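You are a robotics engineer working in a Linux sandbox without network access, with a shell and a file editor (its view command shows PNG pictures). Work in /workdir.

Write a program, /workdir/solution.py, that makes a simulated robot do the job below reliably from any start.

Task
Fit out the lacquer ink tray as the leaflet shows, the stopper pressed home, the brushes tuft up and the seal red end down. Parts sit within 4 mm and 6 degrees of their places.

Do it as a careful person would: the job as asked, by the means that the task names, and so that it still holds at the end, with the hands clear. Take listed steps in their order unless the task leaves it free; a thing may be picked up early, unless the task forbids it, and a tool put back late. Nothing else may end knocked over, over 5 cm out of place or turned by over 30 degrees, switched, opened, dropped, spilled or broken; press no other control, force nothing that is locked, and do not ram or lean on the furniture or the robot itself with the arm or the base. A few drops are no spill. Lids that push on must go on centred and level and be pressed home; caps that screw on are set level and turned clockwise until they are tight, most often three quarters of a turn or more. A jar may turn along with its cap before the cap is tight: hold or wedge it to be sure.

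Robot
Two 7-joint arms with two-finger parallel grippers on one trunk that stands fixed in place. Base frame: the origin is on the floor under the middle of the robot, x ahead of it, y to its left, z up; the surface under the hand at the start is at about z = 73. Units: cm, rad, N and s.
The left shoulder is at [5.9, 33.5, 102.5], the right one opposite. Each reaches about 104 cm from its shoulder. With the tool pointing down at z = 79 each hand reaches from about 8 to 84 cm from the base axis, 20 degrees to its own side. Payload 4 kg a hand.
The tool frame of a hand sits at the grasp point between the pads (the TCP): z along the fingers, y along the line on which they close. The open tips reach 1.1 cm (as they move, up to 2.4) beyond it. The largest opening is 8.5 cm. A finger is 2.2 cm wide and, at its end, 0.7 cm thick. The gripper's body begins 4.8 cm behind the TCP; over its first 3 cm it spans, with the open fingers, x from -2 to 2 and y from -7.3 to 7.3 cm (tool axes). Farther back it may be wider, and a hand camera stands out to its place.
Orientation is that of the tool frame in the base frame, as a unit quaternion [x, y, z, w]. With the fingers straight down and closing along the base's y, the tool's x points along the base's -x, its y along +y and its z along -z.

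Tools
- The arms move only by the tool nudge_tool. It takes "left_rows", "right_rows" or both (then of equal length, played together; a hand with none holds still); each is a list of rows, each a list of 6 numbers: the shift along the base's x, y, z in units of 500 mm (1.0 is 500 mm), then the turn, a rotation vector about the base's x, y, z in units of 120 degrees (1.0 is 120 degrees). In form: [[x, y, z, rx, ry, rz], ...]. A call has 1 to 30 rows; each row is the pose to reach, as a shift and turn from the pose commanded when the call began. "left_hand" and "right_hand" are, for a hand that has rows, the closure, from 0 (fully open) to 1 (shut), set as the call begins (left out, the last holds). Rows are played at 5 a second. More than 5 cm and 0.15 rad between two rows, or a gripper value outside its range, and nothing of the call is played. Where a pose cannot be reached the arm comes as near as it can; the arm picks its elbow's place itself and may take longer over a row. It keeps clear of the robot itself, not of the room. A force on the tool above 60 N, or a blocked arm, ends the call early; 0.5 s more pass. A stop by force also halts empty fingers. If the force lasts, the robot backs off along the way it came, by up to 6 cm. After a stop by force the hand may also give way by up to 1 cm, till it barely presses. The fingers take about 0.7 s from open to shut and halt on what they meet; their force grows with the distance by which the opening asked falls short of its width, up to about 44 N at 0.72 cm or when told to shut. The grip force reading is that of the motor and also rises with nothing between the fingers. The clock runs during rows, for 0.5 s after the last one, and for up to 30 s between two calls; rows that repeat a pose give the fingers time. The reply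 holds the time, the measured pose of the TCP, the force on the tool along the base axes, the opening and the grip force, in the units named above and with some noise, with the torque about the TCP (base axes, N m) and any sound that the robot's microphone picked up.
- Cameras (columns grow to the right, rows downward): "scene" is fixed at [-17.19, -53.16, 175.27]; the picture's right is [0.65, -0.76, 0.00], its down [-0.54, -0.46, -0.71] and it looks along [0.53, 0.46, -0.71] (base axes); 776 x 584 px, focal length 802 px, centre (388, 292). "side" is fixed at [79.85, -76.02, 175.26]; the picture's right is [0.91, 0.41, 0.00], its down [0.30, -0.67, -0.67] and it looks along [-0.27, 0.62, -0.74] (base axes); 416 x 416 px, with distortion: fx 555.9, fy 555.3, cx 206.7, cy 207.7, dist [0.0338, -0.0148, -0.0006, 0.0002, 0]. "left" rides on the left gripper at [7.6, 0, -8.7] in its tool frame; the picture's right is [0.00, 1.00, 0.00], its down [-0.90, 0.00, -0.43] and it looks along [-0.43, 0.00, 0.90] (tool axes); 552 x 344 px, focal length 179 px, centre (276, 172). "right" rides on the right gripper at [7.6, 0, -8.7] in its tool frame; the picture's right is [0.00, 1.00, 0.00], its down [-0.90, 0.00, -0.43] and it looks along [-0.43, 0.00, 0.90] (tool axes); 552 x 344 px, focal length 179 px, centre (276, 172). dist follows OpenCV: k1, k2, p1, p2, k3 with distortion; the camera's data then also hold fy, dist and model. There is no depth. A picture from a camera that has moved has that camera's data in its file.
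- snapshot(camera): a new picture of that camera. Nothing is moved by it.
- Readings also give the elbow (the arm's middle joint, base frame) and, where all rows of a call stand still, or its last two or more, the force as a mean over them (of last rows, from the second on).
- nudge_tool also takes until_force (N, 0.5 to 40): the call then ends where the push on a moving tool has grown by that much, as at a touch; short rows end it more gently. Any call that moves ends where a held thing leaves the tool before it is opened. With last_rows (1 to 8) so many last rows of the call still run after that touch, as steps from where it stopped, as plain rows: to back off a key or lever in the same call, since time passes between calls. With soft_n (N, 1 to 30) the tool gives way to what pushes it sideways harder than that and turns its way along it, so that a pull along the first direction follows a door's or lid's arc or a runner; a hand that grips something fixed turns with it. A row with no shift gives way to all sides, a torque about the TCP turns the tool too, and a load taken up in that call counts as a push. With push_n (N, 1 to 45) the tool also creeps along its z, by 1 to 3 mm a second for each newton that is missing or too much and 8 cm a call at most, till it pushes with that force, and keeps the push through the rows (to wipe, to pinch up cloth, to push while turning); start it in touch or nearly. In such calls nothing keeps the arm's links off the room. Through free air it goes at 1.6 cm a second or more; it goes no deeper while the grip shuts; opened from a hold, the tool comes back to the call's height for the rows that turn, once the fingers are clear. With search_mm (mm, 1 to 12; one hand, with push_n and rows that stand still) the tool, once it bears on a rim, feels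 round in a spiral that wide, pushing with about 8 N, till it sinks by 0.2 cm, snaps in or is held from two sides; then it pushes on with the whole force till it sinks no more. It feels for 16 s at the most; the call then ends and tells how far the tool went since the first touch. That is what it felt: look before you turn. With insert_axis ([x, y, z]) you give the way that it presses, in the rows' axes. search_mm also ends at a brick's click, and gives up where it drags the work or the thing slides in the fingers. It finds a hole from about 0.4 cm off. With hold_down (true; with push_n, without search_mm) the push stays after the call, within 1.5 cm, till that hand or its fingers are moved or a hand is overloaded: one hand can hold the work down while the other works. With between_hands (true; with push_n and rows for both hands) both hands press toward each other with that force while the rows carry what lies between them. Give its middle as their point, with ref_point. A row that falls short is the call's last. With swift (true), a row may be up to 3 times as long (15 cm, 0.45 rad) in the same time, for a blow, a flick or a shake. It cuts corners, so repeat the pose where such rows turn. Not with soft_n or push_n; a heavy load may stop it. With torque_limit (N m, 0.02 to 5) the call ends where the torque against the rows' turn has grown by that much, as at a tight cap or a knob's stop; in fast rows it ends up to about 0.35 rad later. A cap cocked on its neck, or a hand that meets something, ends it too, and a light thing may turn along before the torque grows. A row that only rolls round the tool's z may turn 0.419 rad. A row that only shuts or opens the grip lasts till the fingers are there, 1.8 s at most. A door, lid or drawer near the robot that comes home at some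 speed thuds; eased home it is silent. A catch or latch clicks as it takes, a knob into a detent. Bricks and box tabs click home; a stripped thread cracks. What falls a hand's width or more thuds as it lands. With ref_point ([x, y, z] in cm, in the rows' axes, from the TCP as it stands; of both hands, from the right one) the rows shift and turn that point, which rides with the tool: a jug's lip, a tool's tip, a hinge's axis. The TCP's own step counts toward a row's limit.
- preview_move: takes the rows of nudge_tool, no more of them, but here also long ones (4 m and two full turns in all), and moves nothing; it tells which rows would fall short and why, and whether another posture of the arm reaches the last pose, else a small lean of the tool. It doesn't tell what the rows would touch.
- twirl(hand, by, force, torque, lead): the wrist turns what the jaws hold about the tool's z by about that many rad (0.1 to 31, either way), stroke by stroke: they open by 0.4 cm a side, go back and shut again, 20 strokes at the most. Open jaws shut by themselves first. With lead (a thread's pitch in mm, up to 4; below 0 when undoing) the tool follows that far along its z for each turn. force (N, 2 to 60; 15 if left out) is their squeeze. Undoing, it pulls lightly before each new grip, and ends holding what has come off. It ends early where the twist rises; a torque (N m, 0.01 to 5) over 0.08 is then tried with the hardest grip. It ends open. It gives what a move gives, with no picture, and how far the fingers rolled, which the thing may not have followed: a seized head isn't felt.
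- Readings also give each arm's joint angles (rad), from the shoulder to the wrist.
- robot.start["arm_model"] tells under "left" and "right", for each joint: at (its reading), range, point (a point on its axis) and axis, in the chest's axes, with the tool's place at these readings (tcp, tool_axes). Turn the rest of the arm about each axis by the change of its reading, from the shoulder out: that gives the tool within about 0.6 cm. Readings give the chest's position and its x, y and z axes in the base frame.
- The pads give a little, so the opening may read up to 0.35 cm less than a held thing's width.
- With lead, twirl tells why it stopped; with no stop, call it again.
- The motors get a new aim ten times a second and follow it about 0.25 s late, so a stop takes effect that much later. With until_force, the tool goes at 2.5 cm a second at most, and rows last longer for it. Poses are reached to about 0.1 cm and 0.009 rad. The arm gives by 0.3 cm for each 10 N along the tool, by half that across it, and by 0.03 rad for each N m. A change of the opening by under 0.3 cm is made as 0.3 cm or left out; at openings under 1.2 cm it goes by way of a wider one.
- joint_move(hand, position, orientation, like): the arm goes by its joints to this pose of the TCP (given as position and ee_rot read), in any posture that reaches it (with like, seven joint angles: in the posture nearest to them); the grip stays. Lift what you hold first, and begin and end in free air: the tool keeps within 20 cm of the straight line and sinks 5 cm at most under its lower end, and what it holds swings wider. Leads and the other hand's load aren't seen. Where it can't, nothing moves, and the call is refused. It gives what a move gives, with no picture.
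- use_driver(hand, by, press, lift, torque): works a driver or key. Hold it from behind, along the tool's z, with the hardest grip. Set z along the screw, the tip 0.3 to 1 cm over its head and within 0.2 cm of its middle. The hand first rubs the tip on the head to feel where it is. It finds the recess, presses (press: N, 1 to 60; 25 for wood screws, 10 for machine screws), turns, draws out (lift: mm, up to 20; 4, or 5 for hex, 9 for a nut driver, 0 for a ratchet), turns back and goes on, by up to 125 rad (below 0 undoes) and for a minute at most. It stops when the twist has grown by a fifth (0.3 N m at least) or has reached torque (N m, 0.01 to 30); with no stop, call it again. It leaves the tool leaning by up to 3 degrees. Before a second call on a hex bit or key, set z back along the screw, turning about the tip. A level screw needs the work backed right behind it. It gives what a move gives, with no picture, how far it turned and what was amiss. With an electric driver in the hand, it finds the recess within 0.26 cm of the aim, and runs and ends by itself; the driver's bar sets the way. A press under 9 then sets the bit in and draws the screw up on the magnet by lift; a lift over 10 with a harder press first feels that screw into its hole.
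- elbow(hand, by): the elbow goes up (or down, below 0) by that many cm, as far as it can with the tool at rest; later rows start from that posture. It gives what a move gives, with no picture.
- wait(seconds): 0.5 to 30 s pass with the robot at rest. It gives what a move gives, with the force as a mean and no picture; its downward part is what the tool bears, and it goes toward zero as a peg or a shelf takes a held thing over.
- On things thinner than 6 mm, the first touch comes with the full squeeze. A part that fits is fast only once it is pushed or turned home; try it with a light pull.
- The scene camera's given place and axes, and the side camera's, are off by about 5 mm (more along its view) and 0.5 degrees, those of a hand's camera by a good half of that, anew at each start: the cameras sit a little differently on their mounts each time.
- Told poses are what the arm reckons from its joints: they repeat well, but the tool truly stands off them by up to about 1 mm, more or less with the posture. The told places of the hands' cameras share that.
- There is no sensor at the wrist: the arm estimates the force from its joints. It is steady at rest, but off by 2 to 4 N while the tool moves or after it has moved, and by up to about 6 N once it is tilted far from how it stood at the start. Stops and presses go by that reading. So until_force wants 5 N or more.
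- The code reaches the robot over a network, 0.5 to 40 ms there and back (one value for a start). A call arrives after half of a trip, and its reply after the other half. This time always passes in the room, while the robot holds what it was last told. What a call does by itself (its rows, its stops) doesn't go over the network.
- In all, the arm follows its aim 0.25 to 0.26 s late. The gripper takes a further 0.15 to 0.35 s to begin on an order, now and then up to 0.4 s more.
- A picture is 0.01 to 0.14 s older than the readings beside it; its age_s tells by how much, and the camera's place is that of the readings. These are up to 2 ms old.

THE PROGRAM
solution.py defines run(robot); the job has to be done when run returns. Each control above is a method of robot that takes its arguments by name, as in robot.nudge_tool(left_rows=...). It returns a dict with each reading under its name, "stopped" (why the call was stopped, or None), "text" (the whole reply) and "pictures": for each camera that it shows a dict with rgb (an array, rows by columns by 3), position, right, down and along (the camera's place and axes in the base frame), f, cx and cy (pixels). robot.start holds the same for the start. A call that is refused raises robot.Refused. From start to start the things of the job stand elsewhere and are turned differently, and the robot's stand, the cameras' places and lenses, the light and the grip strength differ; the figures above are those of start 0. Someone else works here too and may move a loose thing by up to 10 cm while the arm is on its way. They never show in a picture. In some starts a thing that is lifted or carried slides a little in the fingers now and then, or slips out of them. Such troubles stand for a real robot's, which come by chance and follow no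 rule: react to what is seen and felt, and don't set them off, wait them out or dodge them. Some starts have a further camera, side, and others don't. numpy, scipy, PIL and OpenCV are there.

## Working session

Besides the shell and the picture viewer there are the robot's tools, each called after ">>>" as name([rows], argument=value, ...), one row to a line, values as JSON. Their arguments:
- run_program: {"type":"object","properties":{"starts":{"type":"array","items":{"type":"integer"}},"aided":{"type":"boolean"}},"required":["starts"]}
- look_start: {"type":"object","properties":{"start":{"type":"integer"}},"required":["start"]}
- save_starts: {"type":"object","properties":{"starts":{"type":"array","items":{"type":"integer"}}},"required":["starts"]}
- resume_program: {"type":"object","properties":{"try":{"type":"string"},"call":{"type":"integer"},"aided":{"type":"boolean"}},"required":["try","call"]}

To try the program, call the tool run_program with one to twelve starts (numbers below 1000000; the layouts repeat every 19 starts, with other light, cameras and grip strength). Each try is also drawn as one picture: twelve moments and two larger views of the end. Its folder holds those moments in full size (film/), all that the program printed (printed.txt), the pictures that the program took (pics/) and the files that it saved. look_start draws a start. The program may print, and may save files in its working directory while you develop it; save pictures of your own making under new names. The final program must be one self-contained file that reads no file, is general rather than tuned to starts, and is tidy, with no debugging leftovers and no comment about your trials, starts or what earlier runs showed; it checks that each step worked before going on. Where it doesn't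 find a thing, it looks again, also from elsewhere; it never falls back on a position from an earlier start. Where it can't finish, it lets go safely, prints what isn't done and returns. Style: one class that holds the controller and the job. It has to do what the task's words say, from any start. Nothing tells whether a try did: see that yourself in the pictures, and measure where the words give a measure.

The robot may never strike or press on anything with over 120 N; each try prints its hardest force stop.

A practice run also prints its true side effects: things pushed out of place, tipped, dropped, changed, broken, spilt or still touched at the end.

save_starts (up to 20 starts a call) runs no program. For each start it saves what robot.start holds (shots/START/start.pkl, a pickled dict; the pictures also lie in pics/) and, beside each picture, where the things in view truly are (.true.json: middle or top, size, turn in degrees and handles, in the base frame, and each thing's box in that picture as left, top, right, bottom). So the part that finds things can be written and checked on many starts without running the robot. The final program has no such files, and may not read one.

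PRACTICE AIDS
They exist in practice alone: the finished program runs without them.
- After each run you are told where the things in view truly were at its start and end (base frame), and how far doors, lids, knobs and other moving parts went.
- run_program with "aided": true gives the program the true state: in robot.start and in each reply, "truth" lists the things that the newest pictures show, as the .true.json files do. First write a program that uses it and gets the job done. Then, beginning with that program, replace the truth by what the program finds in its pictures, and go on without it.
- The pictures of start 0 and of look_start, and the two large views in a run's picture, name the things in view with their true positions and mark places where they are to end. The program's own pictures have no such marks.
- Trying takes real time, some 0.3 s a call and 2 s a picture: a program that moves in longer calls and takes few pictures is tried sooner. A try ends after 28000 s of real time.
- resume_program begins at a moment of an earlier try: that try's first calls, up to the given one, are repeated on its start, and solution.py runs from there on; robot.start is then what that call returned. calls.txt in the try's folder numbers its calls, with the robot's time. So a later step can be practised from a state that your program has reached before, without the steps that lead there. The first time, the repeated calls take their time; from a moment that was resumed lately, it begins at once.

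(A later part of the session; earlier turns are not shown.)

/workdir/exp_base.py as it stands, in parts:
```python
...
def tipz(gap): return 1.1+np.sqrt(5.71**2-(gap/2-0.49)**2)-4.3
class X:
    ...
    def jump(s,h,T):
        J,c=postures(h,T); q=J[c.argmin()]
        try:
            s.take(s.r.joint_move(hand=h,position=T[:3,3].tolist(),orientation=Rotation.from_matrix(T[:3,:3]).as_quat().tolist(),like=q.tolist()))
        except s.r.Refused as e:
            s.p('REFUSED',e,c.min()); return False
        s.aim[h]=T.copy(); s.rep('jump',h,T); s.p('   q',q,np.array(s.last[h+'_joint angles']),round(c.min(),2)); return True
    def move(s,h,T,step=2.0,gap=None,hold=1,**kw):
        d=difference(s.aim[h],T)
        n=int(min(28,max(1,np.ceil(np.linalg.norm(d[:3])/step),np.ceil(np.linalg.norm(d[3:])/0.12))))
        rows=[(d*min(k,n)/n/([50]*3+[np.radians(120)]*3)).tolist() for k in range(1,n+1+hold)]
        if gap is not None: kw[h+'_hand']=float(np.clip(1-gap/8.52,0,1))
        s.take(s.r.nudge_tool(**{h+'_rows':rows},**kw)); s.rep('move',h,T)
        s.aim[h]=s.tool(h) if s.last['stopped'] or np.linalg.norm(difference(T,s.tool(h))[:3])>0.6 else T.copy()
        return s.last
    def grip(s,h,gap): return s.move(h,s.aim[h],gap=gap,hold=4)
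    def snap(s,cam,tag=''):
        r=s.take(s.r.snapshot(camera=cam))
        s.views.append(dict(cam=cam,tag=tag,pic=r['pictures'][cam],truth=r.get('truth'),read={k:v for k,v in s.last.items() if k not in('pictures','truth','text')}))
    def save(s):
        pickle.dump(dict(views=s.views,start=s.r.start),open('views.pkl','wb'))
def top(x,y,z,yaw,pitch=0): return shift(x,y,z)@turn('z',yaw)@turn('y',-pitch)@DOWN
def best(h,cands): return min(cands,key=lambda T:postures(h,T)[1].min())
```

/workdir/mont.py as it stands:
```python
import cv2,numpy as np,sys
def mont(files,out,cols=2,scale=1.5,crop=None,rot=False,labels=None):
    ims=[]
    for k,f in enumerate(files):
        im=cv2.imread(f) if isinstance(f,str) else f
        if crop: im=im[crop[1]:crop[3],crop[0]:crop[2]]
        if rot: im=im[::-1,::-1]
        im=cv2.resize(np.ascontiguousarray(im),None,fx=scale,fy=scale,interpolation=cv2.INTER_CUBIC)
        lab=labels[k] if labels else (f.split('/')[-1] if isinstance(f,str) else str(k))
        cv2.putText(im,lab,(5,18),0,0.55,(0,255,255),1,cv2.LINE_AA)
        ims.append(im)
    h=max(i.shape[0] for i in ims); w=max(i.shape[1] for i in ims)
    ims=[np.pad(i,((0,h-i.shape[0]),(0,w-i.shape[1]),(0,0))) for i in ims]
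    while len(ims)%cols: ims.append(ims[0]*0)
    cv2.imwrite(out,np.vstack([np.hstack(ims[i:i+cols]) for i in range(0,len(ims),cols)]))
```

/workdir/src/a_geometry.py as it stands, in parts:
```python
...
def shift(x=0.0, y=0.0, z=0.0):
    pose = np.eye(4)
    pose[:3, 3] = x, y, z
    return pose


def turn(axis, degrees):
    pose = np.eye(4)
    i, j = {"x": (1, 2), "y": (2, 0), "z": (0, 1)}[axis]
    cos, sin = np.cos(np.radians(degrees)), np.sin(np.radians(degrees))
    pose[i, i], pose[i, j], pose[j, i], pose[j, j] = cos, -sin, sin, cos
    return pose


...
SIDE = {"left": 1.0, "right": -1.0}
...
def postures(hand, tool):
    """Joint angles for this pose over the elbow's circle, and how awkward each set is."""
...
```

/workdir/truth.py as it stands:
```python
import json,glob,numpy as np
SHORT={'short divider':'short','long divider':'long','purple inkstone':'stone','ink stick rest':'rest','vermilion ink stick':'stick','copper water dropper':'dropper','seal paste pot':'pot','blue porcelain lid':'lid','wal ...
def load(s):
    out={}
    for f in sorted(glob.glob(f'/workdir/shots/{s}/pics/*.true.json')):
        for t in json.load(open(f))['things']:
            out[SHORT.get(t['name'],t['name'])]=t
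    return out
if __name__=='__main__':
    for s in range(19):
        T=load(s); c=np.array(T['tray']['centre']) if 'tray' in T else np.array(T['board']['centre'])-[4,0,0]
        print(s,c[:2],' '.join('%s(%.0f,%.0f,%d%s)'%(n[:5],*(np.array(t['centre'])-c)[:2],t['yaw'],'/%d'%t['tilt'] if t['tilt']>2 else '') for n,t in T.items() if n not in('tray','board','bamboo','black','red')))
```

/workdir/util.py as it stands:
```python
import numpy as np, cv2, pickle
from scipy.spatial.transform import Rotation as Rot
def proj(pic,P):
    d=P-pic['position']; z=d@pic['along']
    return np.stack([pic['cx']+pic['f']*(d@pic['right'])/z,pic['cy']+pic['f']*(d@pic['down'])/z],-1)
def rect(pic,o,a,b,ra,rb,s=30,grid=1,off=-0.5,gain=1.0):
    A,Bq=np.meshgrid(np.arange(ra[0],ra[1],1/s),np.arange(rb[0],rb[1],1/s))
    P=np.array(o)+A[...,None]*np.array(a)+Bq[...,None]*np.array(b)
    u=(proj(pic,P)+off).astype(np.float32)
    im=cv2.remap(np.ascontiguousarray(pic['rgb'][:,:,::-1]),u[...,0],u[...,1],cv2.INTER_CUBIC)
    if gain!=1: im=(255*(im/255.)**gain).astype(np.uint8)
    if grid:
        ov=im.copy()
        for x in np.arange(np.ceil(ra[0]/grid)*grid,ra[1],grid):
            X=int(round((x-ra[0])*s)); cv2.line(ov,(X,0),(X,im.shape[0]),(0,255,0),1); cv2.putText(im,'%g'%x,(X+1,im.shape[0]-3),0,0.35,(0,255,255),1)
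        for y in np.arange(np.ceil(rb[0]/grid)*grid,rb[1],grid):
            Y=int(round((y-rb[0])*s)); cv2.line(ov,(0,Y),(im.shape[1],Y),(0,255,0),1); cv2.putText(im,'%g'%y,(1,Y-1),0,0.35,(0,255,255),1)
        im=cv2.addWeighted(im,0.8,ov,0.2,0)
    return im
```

```bash
cd /workdir && cut -c1-220 runs/006_start1/log.txt | head -48; grep -n "REFUSED\|missing" runs/006_start1/log.txt; grep "^==" runs/006_start1/log.txt | cut -c1-100
```

```text
['short', 'long', 'stone', 'rest', 'stick', 'dropper', 'pot', 'lid', 'stand', 'bamboo', 'black', 'red', 'seal', 'stopper', 'tray', 'board']
jump right t 3.4 [ 35. -35. 104.] err [ 0.03  0.06 -0.01] [ 2. -1. -2.] F [0.8, 0.6, -0.1] gap 8.51 0.0 None
   q [-1.45  0.3  -1.67  1.88  0.31  1.31  1.79] [-1.44  0.32 -1.68  1.87  0.33  1.31  1.76] 0.0
jump left t 8.3 [ 35.  35. 104.] err [-0.04 -0.01  0.02] [-2. -1.  3.] F [0.7, 0.8, -0.2] gap 8.51 0.1 None
   q [-1.45  0.3  -1.67  1.88  0.31  1.31  1.79] [-1.45  0.31 -1.68  1.88  0.32  1.31  1.77] 0.0
jump right t 12.3 [ 40. -15.  94.] err [ 0.02 -0.03  0.03] [-0. -2.  2.] F [1.1, -3.5, 1.3] gap 8.51 0.1 None
   q [-0.93  1.24 -0.81  2.09 -0.85  0.93  2.71] [-0.94  1.26 -0.83  2.09 -0.83  0.91  2.69] 0.08
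== short {'name': 'short divider', 'centre': [60.0, 2.0, 74.6], 'size': [12.8, 0.6, 1.4], 'yaw': -90.0, 'tilt': 0, 'foot_top_z': [73.9, 75.3]}
move left t 14.9 [ 35.  35. 104.] err [-0.02 -0.01  0.02] [-2. -1.  2.] F [-0.1, 1.2, 0.0] gap 2.41 0.0 None
jump left t 27.0 [ 60.   2. 100.] err [-0.03 -0.01  0.02] [ 1. -1.  3.] F [-0.2, 1.6, -0.4] gap 2.41 0.0 None
   q [ 0.38  0.86 -0.43  0.74  0.32  1.59 -2.23] [ 0.4   0.85 -0.38  0.74  0.28  1.58 -2.22] 0.0
move left t 28.7 [60.    2.   80.91] err [ 0.02  0.02 -0.03] [ 1. -1. -0.] F [-1.1, 1.4, 0.4] gap 2.41 0.1 None
move left t 31.1 [60.    2.   76.91] err [-0.01  0.01  0.01] [ 1. -1. -0.] F [-0.3, 0.4, 0.3] gap 2.41 0.0 None
move left t 33.0 [60.    2.   76.91] err [-0.01  0.01  0.02] [ 1. -1. -0.] F [0.0, 0.6, 0.7] gap 0.59 36.8 None
move left t 35.3 [ 60.   2. 100.] err [-0.08  0.03  0.05] [ 1. -1. -0.] F [-1.1, 0.8, -0.6] gap 0.59 37.0 None
jump left t 44.0 [ 40.     0.   103.61] err [ 0.02  0.04 -0.03] [-1. -4.  0.] F [0.7, 0.1, -0.1] gap 0.59 36.8 None
   q [ 0.37  0.49 -0.66  1.36  0.29  1.4   0.55] [ 0.36  0.48 -0.67  1.36  0.3   1.39  0.55] 0.0
move right t 45.5 [40. -1. 94.] err [-0.06  0.   -0.03] [-2. -0.  2.] F [0.1, -3.6, 1.1] gap 8.51 0.1 None
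move right t 46.9 [40. -2. 89.] err [-0.02 -0.02 -0.01] [ 1. -1. -1.] F [1.5, -2.4, 0.5] gap 8.51 0.0 None
move right t 48.4 [ 40. -15.  94.] err [-0.05 -0.07 -0.01] [-0.  0. -4.] F [0.8, -4.3, -0.3] gap 8.51 0.0 None
move left t 51.9 [ 40.     0.   103.61] err [-0.01 -0.    0.  ] [-4. -2.  2.] F [0.3, -0.2, 0.4] gap 0.59 37.3 None
move right t 53.1 [40. -7. 94.] err [-0.04  0.01  0.01] [0. 0. 0.] F [1.2, -2.4, 0.1] gap 8.51 0.1 None
move right t 54.2 [ 40. -15.  94.] err [-0.05 -0.04 -0.01] [-0.  0. -4.] F [0.3, -3.2, 0.9] gap 8.51 0.1 None
jump left t 58.8 [ 60.   2. 100.] err [-0.02  0.    0.04] [-0.  3. -3.] F [-0.4, 0.3, 0.2] gap 0.59 36.9 None
   q [ 0.38  0.86 -0.43  0.74  0.32  1.59 -2.23] [ 0.39  0.85 -0.38  0.74  0.28  1.59 -2.21] 0.0
move left t 60.5 [60.    2.   80.91] err [0.03 0.01 0.04] [-0.  3. -3.] F [-0.5, 0.5, -0.1] gap 0.59 37.1 None
move left t 63.1 [60.    2.   76.41] err [0.   0.03 0.49] [-0.  3. -3.] F [-0.9, 0.7, 1.4] gap 0.59 37.1 stopped in row 10 (left hand): the force on the tool changed by as much as was asked; the commanded pose now lies o
t: 63.1
left_position: [60.0, 2.03, 76.9]
left_ee_rot: [0.708, 0.706, -0.001, -0.001]
left_force: [-0.9, 0.7, 1.4]
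left_ft_torque: [0.02, 0.0, 0.06]
left_finger_gap: 0.59
left_finger_force: 37.1
left_joint angles: [0.367, 1.049, -0.346, 1.11, 0.346, 1.04, -2.292]
left_elbow: [40.19, 20.49, 123.71]
right_position: [39.96, -15.01, 94.0]
right_ee_rot: [0.5, 0.5, 0.5, -0.499]
right_force: [0.4, -3.2, 1.2]
right_ft_torque: [-0.12, -0.13, 0.18]
right_finger_gap: 8.51
right_finger_force: 0.1
right_joint angles: [-1.04, 1.396, -1.014, 2.093, -0.618, 0.754, 2.473]
right_elbow: [26.2, -69.1, 110.29]
left joints allow a turn about the tool's z of: [5.76, -1.396]
chest position: [0.01, 0.0, 102.49]
chest axes: [[1.0, 0.0, 0.0], [0.0, 1.0, 0.0], [0.0, 0.0, 1.0]]
stopped in row 10 (left hand): the force on the tool changed by as much as was asked; the commanded pose now lies on the row's line, as far along as the tool got
== short {'name': 'short divider', 'centre': [60.0, 2.0, 74.6], 'size': [12.8, 0.6, 1.4], 'yaw': -90
== long {'name': 'long divider', 'centre': [64.0, 2.0, 74.6], 'size': [18.0, 0.6, 1.4], 'yaw': -90.0
== stopper {'name': 'brass stopper', 'centre': [50.9, 23.8, 74.6], 'size': [1.5, 1.5, 2.4], 'yaw': 1
== dropper {'name': 'copper water dropper', 'centre': [57.0, 32.4, 75.6], 'size': [5.2, 5.0, 3.5], '
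== rest {'name': 'ink stick rest', 'centre': [38.4, 31.5, 75.1], 'size': [5.6, 10.6, 2.4], 'yaw': 82
== stone {'name': 'purple inkstone', 'centre': [42.5, 18.5, 75.1], 'size': [5.6, 10.6, 2.5], 'yaw': 
== lid {'name': 'blue porcelain lid', 'centre': [46.3, -23.5, 75.2], 'size': [5.2, 5.2, 2.6], 'yaw':
== pot {'name': 'seal paste pot', 'centre': [34.9, -21.8, 75.1], 'size': [5.2, 5.2, 2.5], 'yaw': 76.
== stand {'name': 'walnut brush stand', 'centre': [45.0, -13.0, 75.7], 'size': [3.8, 17.0, 3.6], 'ya
== black {'name': 'black writing brush', 'centre': [60.0, -21.0, 83.0], 'size': [1.1, 1.1, 17.4], 'y
```

```bash
cd /workdir && python3 -c "
from mont import mont
import pickle,numpy as np
V=pickle.load(open('runs/006_start1/views.pkl','rb'))['views']
print([v['tag'] for v in V])
W=[v for v in V if v['tag'].endswith(('_0','_under','_90')) and v['tag'].split('_')[0] in ('short','long','stopper','dropper','lid','pot')]
mont([v['pic']['rgb'][:,:,::-1] for v in W],'v/a.png',3,1.5,crop=(76,0,476,200),labels=[v['tag'] for v in W])
"
```

```text
['', '', 'short_pre', 'short_held', 'short_0', 'short_under', 'short_90', 'long_pre', 'long_held', 'long_0', 'long_under', 'long_90', 'stopper_pre', 'stopper_held', 'stopper_0', 'stopper_under', 'stopper_90', 'dropper_pre', 'dropper_held', 'dropper_0', 'dropper_under', 'dropper_90', 'rest_pre', 'rest_held', 'rest_0', 'rest_under', 'rest_90', 'stone_pre', 'stone_held', 'stone_0', 'stone_under', 'stone_90', 'lid_pre', 'lid_held', 'lid_0', 'lid_under', 'lid_90', 'pot_pre', 'pot_held', 'pot_0', 'pot_under', 'pot_90', 'stand_pre', 'stand_held', 'stand_0', 'stand_under', 'stand_90', 'black_pre', 'black_held', 'black_0', 'black_mid', 'black_under', 'black_90']
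```

View /workdir/v/a.png

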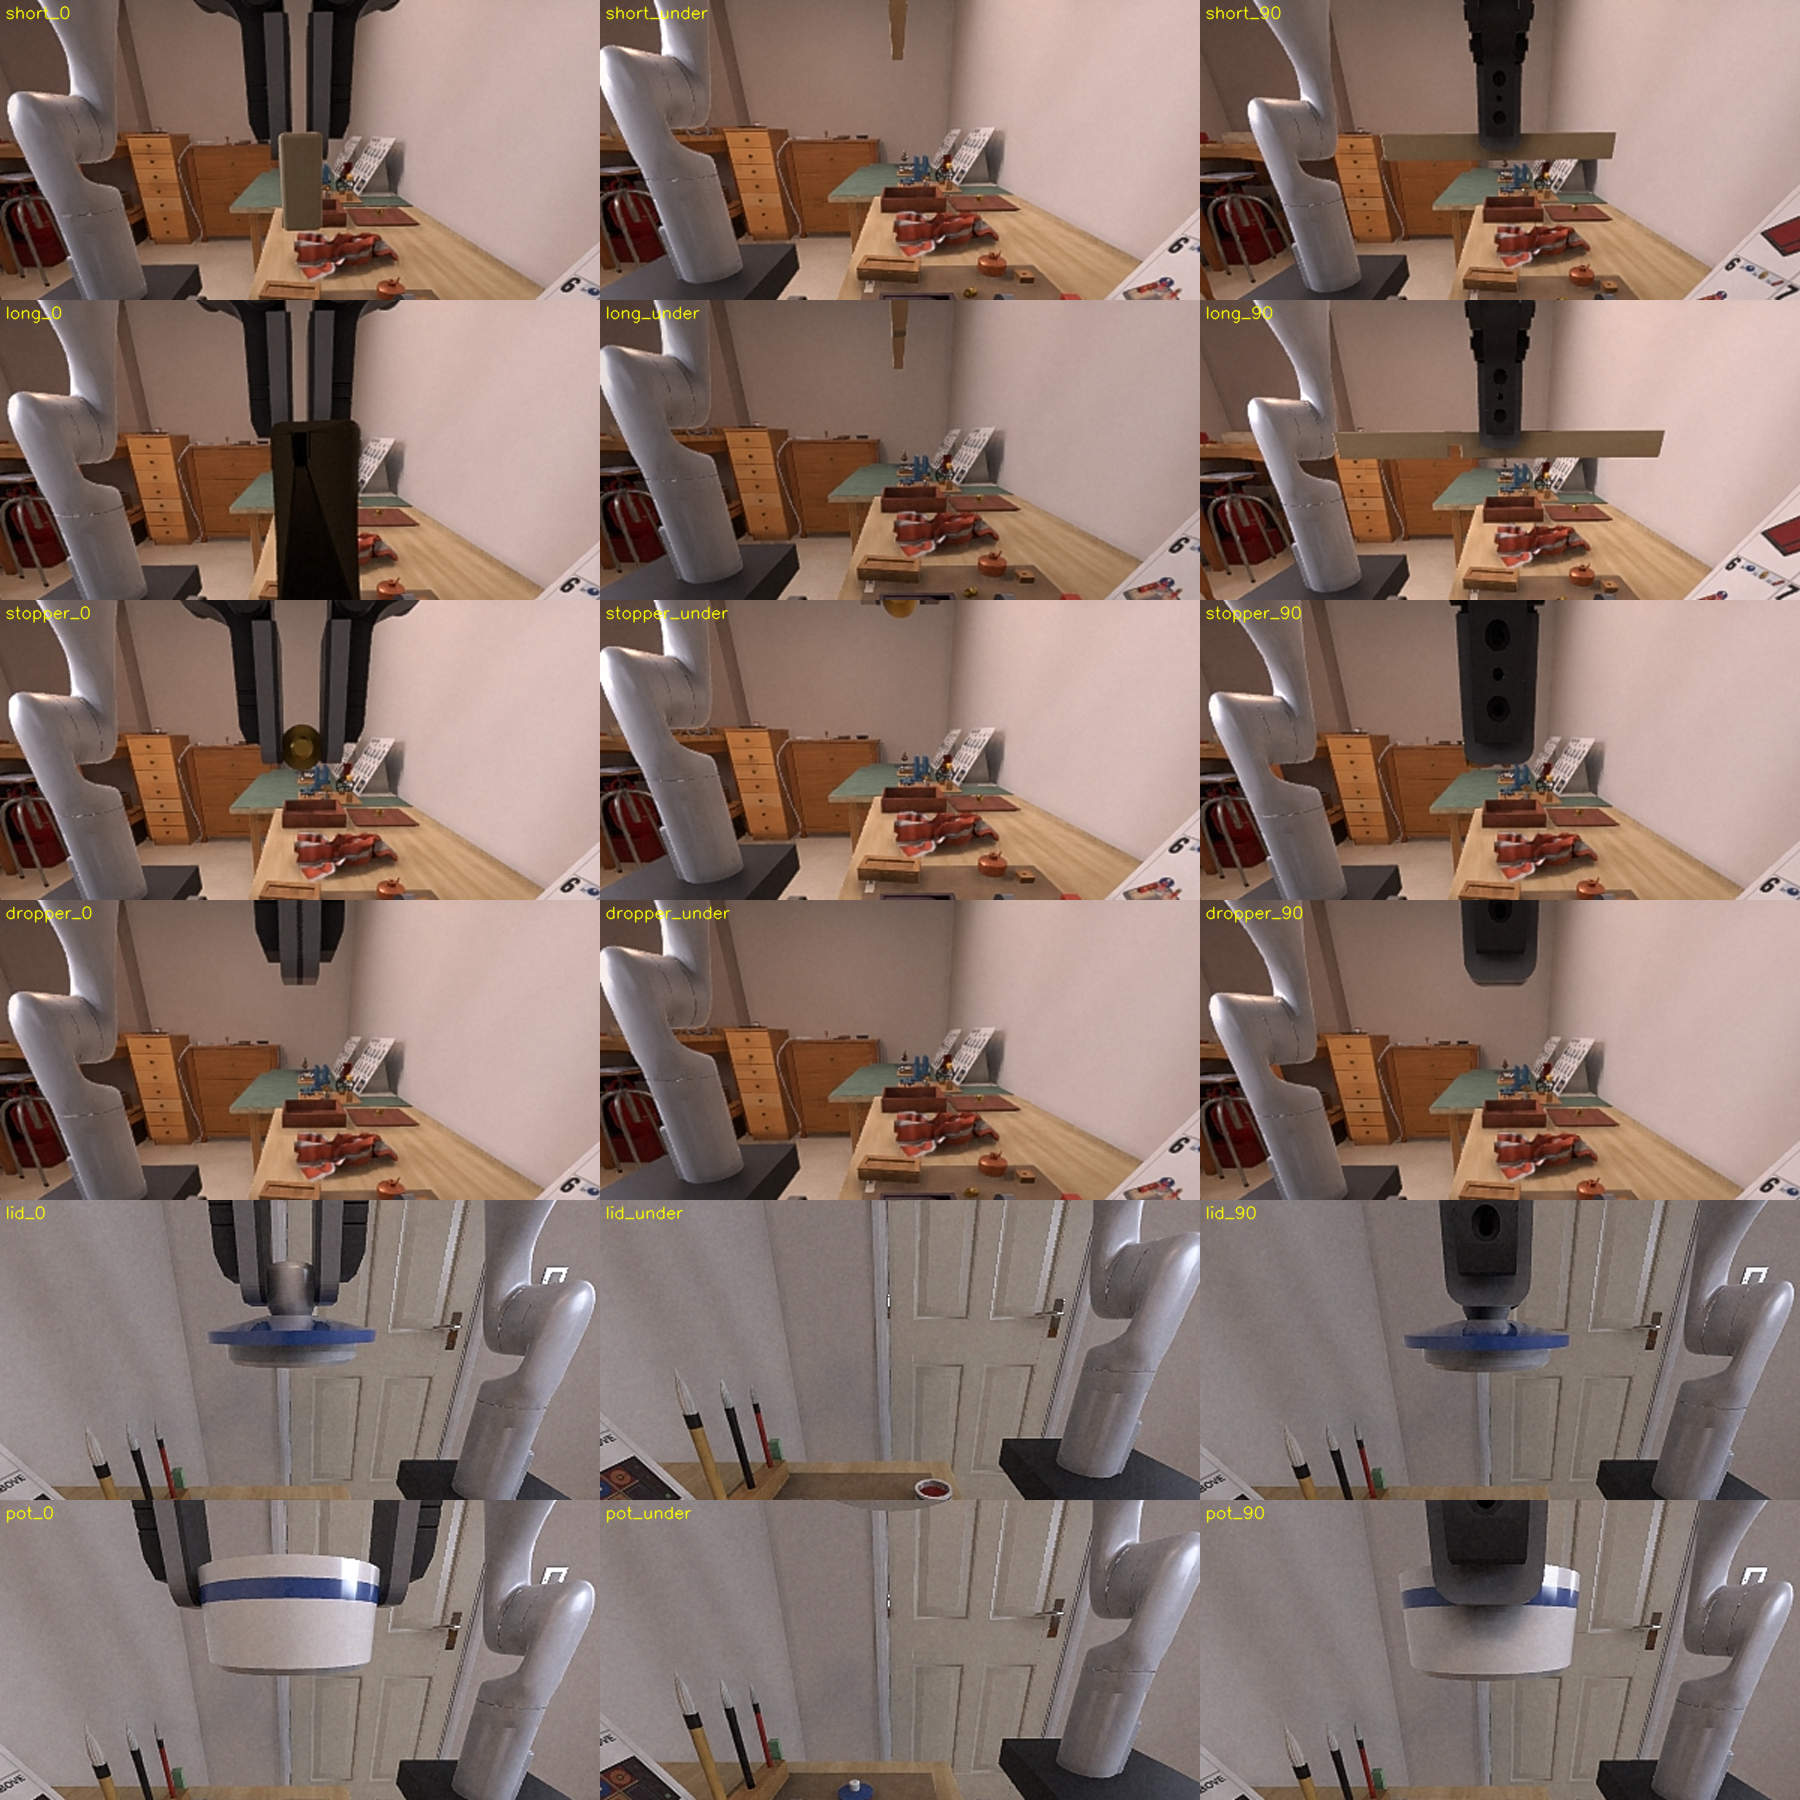

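```bash
cd /workdir && grep -v "^   q\|^left\|^right\|^chest\|^t:\|^stopped" runs/006_start1/log.txt | awk '/^==/{n=0} {n++; if(n<=7) print}' | cut -c1-170 | grep -A6 "== dropper\|== stone\|== stopper\|== lid\|== pot\|== black\|== rest\|== stand" | grep -v "jump\|35. 104" ; python3 - <<'EOF'
import pickle
V=pickle.load(open('runs/006_start1/views.pkl','rb'))['views']
last={}
for v in V:
    for t in v['truth'] or []:
        if t['name'] in('purple inkstone',) and t['centre']!=last.get(t['name']): print(v['tag'],t['name'],t['centre'],t['yaw']); last[t['name']]=t['centre']
EOF
```

```text
== stopper {'name': 'brass stopper', 'centre': [50.9, 23.8, 74.6], 'size': [1.5, 1.5, 2.4], 'yaw': 105.0, 'tilt': 94, 'foot_top_z': [73.7, 75.6]}
move left t 111.5 [ 64.   2. 100.] err [-0.02 -0.06 -0.05] [-3. -0. -3.] F [-1.2, 0.4, 0.7] gap 3.0 0.1 None
move left t 126.4 [50.9  23.8  80.61] err [-0.06  0.   -0.03] [-2. -2.  1.] F [-0.1, 0.3, -0.2] gap 3.0 0.1 None
move left t 128.7 [50.9  23.8  76.61] err [ 0.01 -0.02 -0.03] [-2. -2.  1.] F [-0.5, 1.1, -0.3] gap 3.0 0.0 None
move left t 130.8 [50.9  23.8  76.61] err [ 0.01 -0.01 -0.01] [-2. -2.  1.] F [-0.5, 1.3, 0.2] gap 1.48 38.3 None
move left t 133.2 [ 50.9  23.8 100. ] err [-0.02 -0.05  0.02] [-2. -2.  1.] F [-0.1, 0.0, -1.6] gap 1.48 37.8 None
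== dropper {'name': 'copper water dropper', 'centre': [57.0, 32.4, 75.6], 'size': [5.2, 5.0, 3.5], 'yaw': 42.0, 'tilt': 0, 'foot_top_z': [73.9, 77.4]}
move left t 169.2 [ 50.9  23.8 100. ] err [ 0.04 -0.01  0.01] [-0.  2. -3.] F [-1.4, 1.1, -0.7] gap 3.64 0.1 None
move left t 176.4 [57.  32.4 83.2] err [-0.04 -0.06  0.  ] [-3. -1. -0.] F [0.3, 0.3, -0.9] gap 3.64 0.0 None
move left t 178.7 [57.  32.4 79.2] err [0.05 0.02 0.28] [ 1. -7.  2.] F [-0.6, 1.8, 6.7] gap 3.67 0.3 None
move left t 181.0 [57.  32.4 79.2] err [ 0.04 -0.18  0.56] [-3. -1. -0.] F [-2.4, -1.9, 9.2] gap 0.0 27.3 None
move left t 181.8 [ 57.   32.4 100. ] err [  0.01  -0.01 -14.66] [-4. -0.  2.] F [-0.5, 0.2, 0.4] gap 0.0 30.5 stopped in row 3 (left hand): the held thing left the tool;
== rest {'name': 'ink stick rest', 'centre': [38.4, 31.5, 75.1], 'size': [5.6, 10.6, 2.4], 'yaw': 82.0, 'tilt': 0, 'foot_top_z': [73.9, 76.3]}
move left t 210.3 [ 57.   32.4 100. ] err [ 0.05 -0.08 -0.01] [1. 2. 4.] F [-0.6, 0.9, -0.3] gap 7.39 0.1 None
move left t 215.0 [38.4  31.5  81.52] err [ 0.02 -0.04  0.06] [-2.  0. -0.] F [-0.2, 1.3, -1.4] gap 7.39 0.0 None
move left t 217.3 [38.4  31.5  77.52] err [-0.06  0.   -0.  ] [ 0.  0. -0.] F [-0.4, -0.6, 1.0] gap 7.39 0.1 None
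move left t 219.4 [38.4  31.5  77.52] err [-0.06  0.01  0.02] [ 0.  0. -0.] F [-1.4, 0.2, 1.3] gap 5.57 37.3 None
move left t 221.8 [ 38.4  31.5 100. ] err [0.03 0.   0.  ] [ 0.  0. -0.] F [-0.8, 0.2, -1.1] gap 5.57 37.4 None
== stone {'name': 'purple inkstone', 'centre': [42.5, 18.5, 75.1], 'size': [5.6, 10.6, 2.5], 'yaw': -90.0, 'tilt': 0, 'foot_top_z': [73.9, 76.4]}
move left t 250.0 [ 38.4  31.5 100. ] err [ 0.04  0.02 -0.05] [-2.  0. -0.] F [0.1, 0.6, -0.3] gap 7.39 0.1 None
move left t 260.0 [42.5  18.5  81.62] err [-0.06 -0.04 -0.01] [-2.  2.  2.] F [0.3, 0.8, -0.1] gap 7.39 0.1 None
move left t 262.4 [42.5  18.5  77.62] err [-0.02 -0.02  0.03] [-2.  0.  2.] F [-1.1, -0.6, -0.6] gap 7.39 0.0 None
move left t 264.5 [42.5  18.5  77.62] err [-0.03  0.    0.05] [ 2.  2. -6.] F [-1.2, -0.9, -0.7] gap 5.57 37.3 None
move left t 266.8 [ 42.5  18.5 100. ] err [-0.03  0.01  0.04] [ 2.  4. -4.] F [-0.6, 1.2, -5.0] gap 5.57 37.5 None
== lid {'name': 'blue porcelain lid', 'centre': [46.3, -23.5, 75.2], 'size': [5.2, 5.2, 2.6], 'yaw': 115.0, 'tilt': 0, 'foot_top_z': [73.9, 76.5]}
move right t 322.6 [ 46.3  -23.5   82.11] err [-0.08  0.04 -0.04] [-0.  2. -1.] F [1.2, 0.2, 1.3] gap 3.05 0.2 None
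move right t 324.9 [ 46.3  -23.5   78.11] err [-0.03  0.01 -0.02] [-0.  2. -1.] F [-0.2, -0.5, 2.3] gap 3.05 0.1 None
move right t 327.5 [ 46.3  -23.5   78.11] err [-0.03  0.01 -0.01] [-0.  2. -1.] F [-0.3, -0.8, 2.4] gap 1.48 37.7 None
move right t 329.8 [ 46.3 -23.5 100. ] err [0.01 0.01 0.03] [ 2.  0. -1.] F [-0.2, 0.0, 0.6] gap 1.48 38.1 None
== pot {'name': 'seal paste pot', 'centre': [34.9, -21.8, 75.1], 'size': [5.2, 5.2, 2.5], 'yaw': 76.0, 'tilt': 0, 'foot_top_z': [73.9, 76.4]}
move right t 356.5 [ 46.3 -23.5 100. ] err [-0.02 -0.04 -0.01] [ 3. -3.  1.] F [-0.3, -0.3, 1.3] gap 7.03 0.1 None
move right t 361.5 [ 34.9  -21.8   81.71] err [-0.04  0.   -0.02] [ 4. -0.  2.] F [-0.4, -0.5, 1.9] gap 7.03 0.1 None
move right t 363.9 [ 34.9  -21.8   77.71] err [-0.05 -0.02 -0.06] [ 4. -0.  2.] F [0.4, 0.2, 1.3] gap 7.03 0.0 None
move right t 365.8 [ 34.9  -21.8   77.71] err [-0.04  0.    0.04] [ 4. -0.  4.] F [1.1, 1.9, 1.8] gap 5.21 37.6 None
move right t 368.1 [ 34.9 -21.8 100. ] err [-0.04  0.02  0.03] [ 4. -0.  4.] F [0.1, 0.4, -0.6] gap 5.21 38.1 None
== stand {'name': 'walnut brush stand', 'centre': [45.0, -13.0, 75.7], 'size': [3.8, 17.0, 3.6], 'yaw': -90.0, 'tilt': 0, 'foot_top_z': [73.9, 77.5]}
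move right t 398.2 [ 34.9 -21.8 100. ] err [-0.02 -0.02 -0.03] [-0. -2.  2.] F [0.1, -0.1, 1.7] gap 5.6 0.0 None
move right t 410.2 [ 45.   -13.    82.83] err [-0.03  0.05 -0.01] [-4.  2.  4.] F [-0.1, 1.1, 1.9] gap 5.6 0.1 None
move right t 412.6 [ 45.   -13.    78.83] err [-0.04  0.04 -0.03] [-4.  2.  4.] F [-0.9, 0.7, 2.0] gap 5.6 0.0 None
move right t 414.7 [ 45.   -13.    78.83] err [-0.03  0.01 -0.01] [-4.  0.  4.] F [-1.2, 0.6, 1.4] gap 3.81 37.2 None
move right t 417.0 [ 45. -13. 100.] err [ 0.   -0.02  0.02] [-4.  2.  4.] F [-0.1, 0.8, 0.0] gap 3.81 37.5 None
== black {'name': 'black writing brush', 'centre': [60.0, -21.0, 83.0], 'size': [1.1, 1.1, 17.4], 'yaw': -90.0, 'tilt': 0, 'foot_top_z': [74.3, 91.7]}
move right t 453.5 [ 45. -13. 100.] err [ 0.05 -0.01  0.03] [-2.  0. -2.] F [-0.4, 0.1, 1.2] gap 2.72 0.0 None
move right t 467.8 [ 60.   -21.    92.21] err [-0.05  0.04 -0.07] [-1. -1.  0.] F [-1.5, -0.4, 1.4] gap 2.72 0.1 None
move right t 470.2 [ 60.   -21.    88.21] err [-0.02  0.   -0.01] [-1. -1.  0.] F [-1.1, 0.7, 0.8] gap 2.72 0.0 None
move right t 472.1 [ 60.   -21.    88.21] err [-0.01  0.01 -0.01] [-1. -4.  0.] F [-0.4, 1.6, 1.3] gap 1.04 37.5 None
move right t 473.8 [ 60. -21. 100.] err [-0.03  0.02  0.06] [-1. -1.  0.] F [1.2, 1.4, 1.5] gap 1.04 38.1 None
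 purple inkstone [42.5, 18.5, 75.1] -90.0
stone_pre purple inkstone [45.6, 18.7, 75.1] -89.0
stone_held purple inkstone [45.6, 18.5, 97.5] -90.0
stone_0 purple inkstone [40.0, 3.1, 101.8] 1.0
stone_under purple inkstone [40.0, 3.0, 101.8] 1.0
stone_90 purple inkstone [37.0, 0.0, 101.8] 90.0
lid_pre purple inkstone [45.6, 18.5, 75.1] -90.0
```

```bash
cd /workdir && cat > t_prof.py <<'EOF'
from mont import mont
from util import *
import sys
V={v['tag']:v for v in pickle.load(open(sys.argv[1]+'/views.pkl','rb'))['views']}
ims=[];labs=[]
for tag in sys.argv[2].split(','):
    v=V[tag]; h='left' if v['cam']=='right' else 'right'
    p=np.array(v['read'][h+'_position']); 
    ims.append(rect(v['pic'],p,[1,0,0],[0,0,-1],(-3.2,3.2),(-0.2,5.2),s=90,grid=0.5,gain=0.7)); labs.append(tag+' gap %.2f'%v['read'][h+'_finger_gap'])
mont(ims,'v/a.png',3,1,labels=labs)
EOF
python3 t_prof.py runs/006_start1 lid_0,lid_90,pot_0,pot_90,stopper_0,stopper_90
```

```text
(no output)
```

View /workdir/v/a.png

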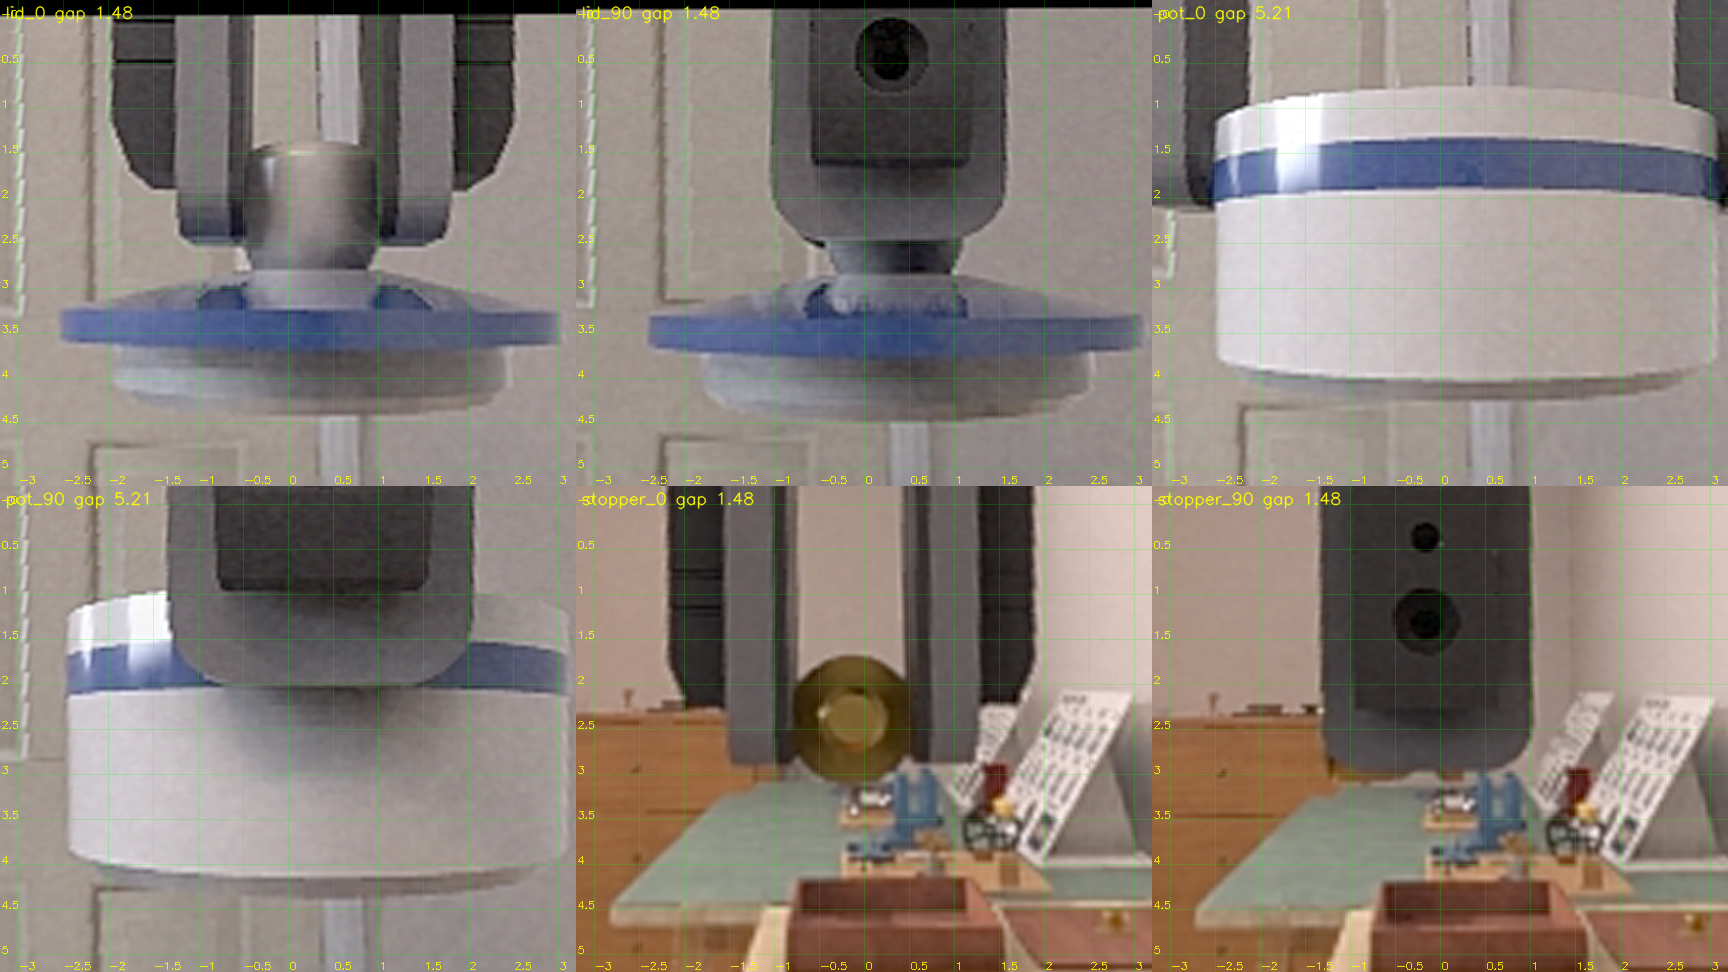

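```bash
cd /workdir && cat > t_prof2.py <<'EOF'
from mont import mont
from util import *
import sys
V={v['tag']:v for v in pickle.load(open('runs/006_start1/views.pkl','rb'))['views']}
def R(tag,ra,rb,s,dy=0):
    v=V[tag]; h='left' if v['cam']=='right' else 'right'
    p=np.array(v['read'][h+'_position'])+[0,dy*(1 if h=='right' else -1),0]
    return rect(v['pic'],p,[1,0,0],[0,0,-1],ra,rb,s=s,grid=1,gain=0.7)
a=R('long_90',(-10,10),(1,4),80,0.3); b=R('short_90',(-10,10),(1,4),80,0.3)
c=np.hstack([R('rest_0',(-4,4),(0,5),50,5.3),R('stone_0',(-4,4),(0,5),50,8.3),R('stand_0',(-4,4),(0,5),50,8.5),R('dropper_0',(-4,4),(0,5),50,0)])
d=np.hstack([R('black_0',(-2,2),(5,15),50),R('black_mid',(-2,2),(3,13),50),R('black_90',(-2,2),(-5,5),50),cv2.resize(V['dropper_pre']['pic']['rgb'][120:245,210:335,::-1],(500,500),interpolation=cv2.INTER_CUBIC),cv2.resize(V['stopper_pre']['pic']['rgb'][160:225,245:310,::-1],(500,500),interpolation=cv2.INTER_CUBIC)])
cv2.imwrite('v/a.png',np.vstack([a,b,c,d]))
EOF
python3 t_prof2.py
```

```text
(no output)
```

View /workdir/v/a.png

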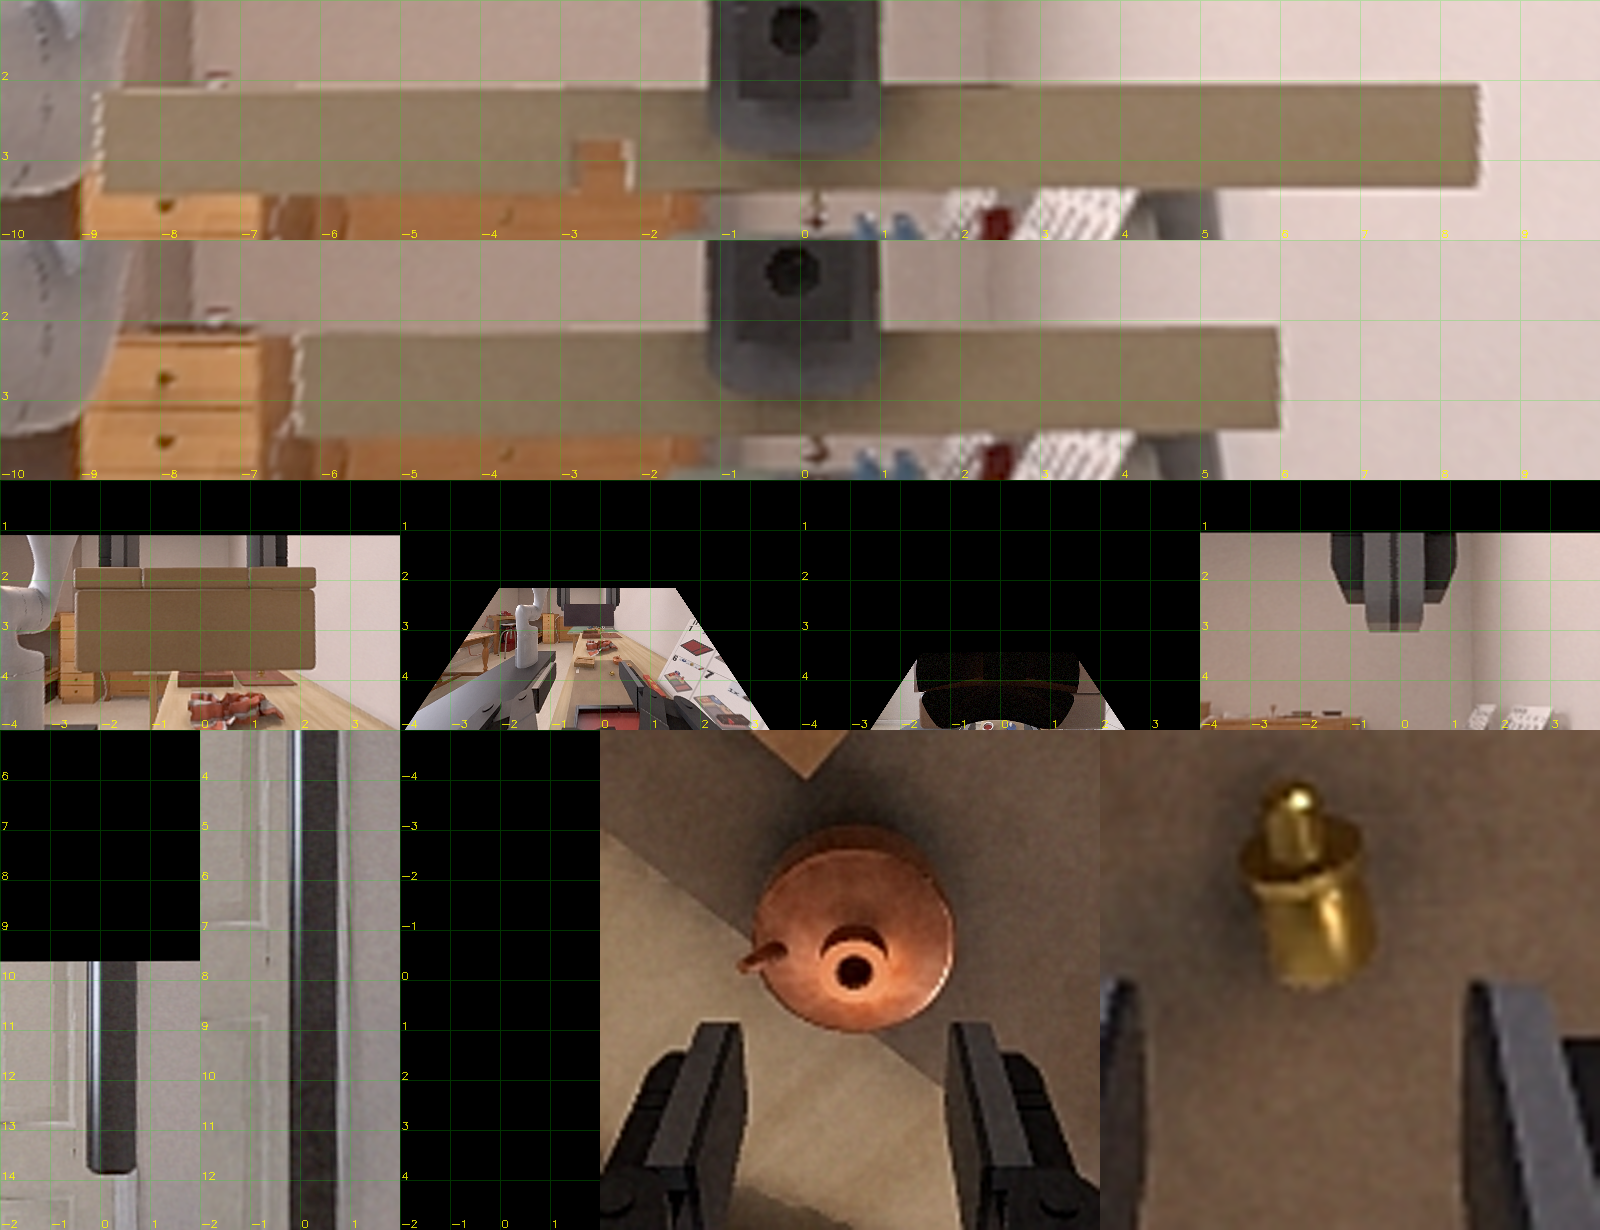

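```bash
cd /workdir && cat > exp2.py <<'EOF'
def run(robot):
    x=X(robot)
    try: go(x)
    finally: x.save()
def calib(x,h,c):
    s=SIDE[h]
    x.jump(h,top(c[0],c[1],100,0))
    for p,y,pi in (([3,0,85],0,0),([0,s*3,83],s*90,0),([-3,0,85],s*170,0),([0,s*3,84],s*80,-20),([-2,0,83],0,20)):
        x.move(h,top(c[0]+p[0],c[1]+p[1],p[2],y,pi),4); x.snap(h,'cal')
    x.move(h,top(c[0],c[1],100,0),4)
def go(x):
    for cam in ('left','right'): x.snap(cam)
    tr=dict(x.tr); c=tr['tray']['centre']
    jobs={'left':[('dropper',1.7,0.6,90,3.5),('stick',2.2,0.6,0,1.5),('stopper',1.3,1,0,0)],
          'right':[('seal',1.6,0.8,0,6.2),('red',0.9,5.5,0,0),('black',1.1,5.8,0,0),('bamboo',1.3,6.0,0,0)]}
    for h,o in (('left','right'),('right','left')):
        s=SIDE[h]
        V=shift(36,0,98)@turn('z',s*90)@np.array([[0,0,1,0],[0,-1,0,0],[1,0,0,0],[0,0,0,1.]])
        x.jump(o,top(33,-s*38,104,-s*60))
        calib(x,h,c)
        if h=='left':
            t=tr['stone']['centre']
            for dx,dy,z,yaw in ((4,0,80.5,0),(0,3,80.5,90),(-3,0,80.5,180),(0,8,81,90),(0,-3,80.5,270)):
                x.move(h,top(t[0]+dx,t[1]+dy,z+2,min(yaw,170) if yaw==180 else yaw),4); x.snap(h,'stone')
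            x.move(h,top(t[0],t[1],100,200),4)
        else:
            t=tr['stand']['centre']
            x.move(h,top(t[0],t[1],100,0),4)
            for dx,dy,z,yaw in ((1,0,81.5,0),(6,0,81.5,0),(0,-3,82,-80)):
                x.move(h,top(t[0]+dx,t[1]+dy,z,yaw),4); x.snap(h,'stand')
            x.move(h,top(t[0],t[1],100,0),4)
        x.jump(h,top(35,s*35,104,s*60))
        x.jump(o,shift(0,-s*16,0)@V)
        for name,w,depth,dy,hh in jobs[h]:
            t=x.tr[name]; p=t['centre']; z=t['foot_top_z'][1]-depth+tipz(w); yaw=t['yaw']+90-dy
            if name=='stopper': z=74.1+tipz(w); yaw=t['yaw']+45
            brush=name in('red','black','bamboo')
            if brush: yaw=90
            G=best(h,[top(p[0],p[1],z,yaw+k) for k in (0,180)])
            x.p('==',name,t)
            x.grip(h,min(w+1.8,8.5))
            up=shift(0,0,max(100,z+10)-z)
            if not x.jump(h,up@G): continue
            x.move(h,shift(0,0,2)@G,4); x.snap(h,name+'_pre')
            if name=='stopper':
                x.move(h,shift(0,0,2)@G@turn('z',-45)@shift(-3,0,0),4); x.snap(h,name+'_pre2'); x.move(h,up@G,4); continue
            x.move(h,G,1,until_force=8.0); x.grip(h,0); G=x.aim[h]
            x.move(h,up@G,3); x.snap(h,name+'_held')
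            hz=105.6+(z-t['foot_top_z'][0])-(hh/2+0.8 if not brush else 4)
            x.jump(h,top(36,0,hz,s*90)); x.move(o,shift(0,-s*(2 if name=='stick' else 0),0)@V,4)
            x.snap(o,name+'_0')
            if not brush:
                x.move(h,top(36,0,hz,s*180)); x.snap(o,name+'_90')
                x.move(h,top(36,0,hz+4,s*180)); x.move(o,shift(0,-s*3,0)@V@shift(7.6,0,-8.7)@turn('y',25)@shift(-7.6,0,8.7)); x.snap(o,name+'_under')
            x.move(o,shift(0,-s*16,0)@V,4)
            x.jump(h,up@G); x.move(h,shift(0,0,5)@G,4); x.move(h,shift(0,0,-0.5)@G,0.5,until_force=6.0); x.grip(h,min(w+1.8,8.5))
            x.move(h,up@G,4)
        x.jump(o,top(33,-s*38,104,-s*60))
    h='right'; x.grip(h,8.5)
    x.jump(h,top(c[0]-4,c[1]-23,104,180,-45))
    for T in (top(c[0]+4,c[1]-23,88,180,-70),top(c[0]+9,c[1]-23,90,180,-70),top(c[0]+9,c[1]-20,84,180,-40)):
        x.move(h,T,3); x.snap(h,'rack')
    x.move(h,top(c[0]-4,c[1]-23,104,180,-45),4)
EOF
cat src/a_geometry.py exp_base.py exp2.py > solution.py; python3 -c "
exec(open('solution.py').read())
print(top(0,0,0,180,-70)[:3,:3].round(2), top(0,0,0,0,30)[:3,:3].round(2))
for T in (top(52,-21,104,180,-45),top(60,-21,88,180,-70),top(65,-21,90,180,-70),top(65,-18,84,180,-40)):
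    J,c=postures('right',T); print(J[c.argmin()],c.min())
import truth; T=truth.load(18); print(T['seal'],T['stick'])"
```

```text
[[ 0.34 -0.    0.94]
 [-0.   -1.   -0.  ]
 [ 0.94  0.   -0.34]] [[-0.87  0.    0.5 ]
 [ 0.    1.    0.  ]
 [-0.5   0.   -0.87]]
[-0.74  0.27 -1.41  2.14  1.34  0.67 -1.58] 0.0637731759438134
[-0.01  1.01 -0.62  2.4  -0.47 -1.59  0.41] 0.4453681013288782
[-0.03  0.9  -0.57  2.26 -0.46 -1.34  0.44] 0.10649748167314328
[ 0.09  0.73 -0.4   1.94 -1.17 -0.49  0.99] 0.01672999710966092
{'name': 'green stone seal', 'centre': [45.2, -25.9, 77.0], 'size': [1.6, 1.6, 6.2], 'yaw': 1.0, 'tilt': 0, 'foot_top_z': [73.9, 80.1], 'box': [254, 292, 265, 302]} {'name': 'vermilion ink stick', 'centre': [66.8, 22.4, 75.0], 'size': [2.2, 8.4, 1.5], 'yaw': 118.0, 'tilt': 5, 'foot_top_z': [73.9, 76.2], 'box': [223, 101, 244, 128]}
```

```bash
cd /workdir && sed -i "s/            brush=name in/            if name=='stick': z=p[2]+0.75-0.8+tipz(w)\n            brush=name in/" exp2.py && cat src/a_geometry.py exp_base.py exp2.py > solution.py
```

```text
(no output)
```

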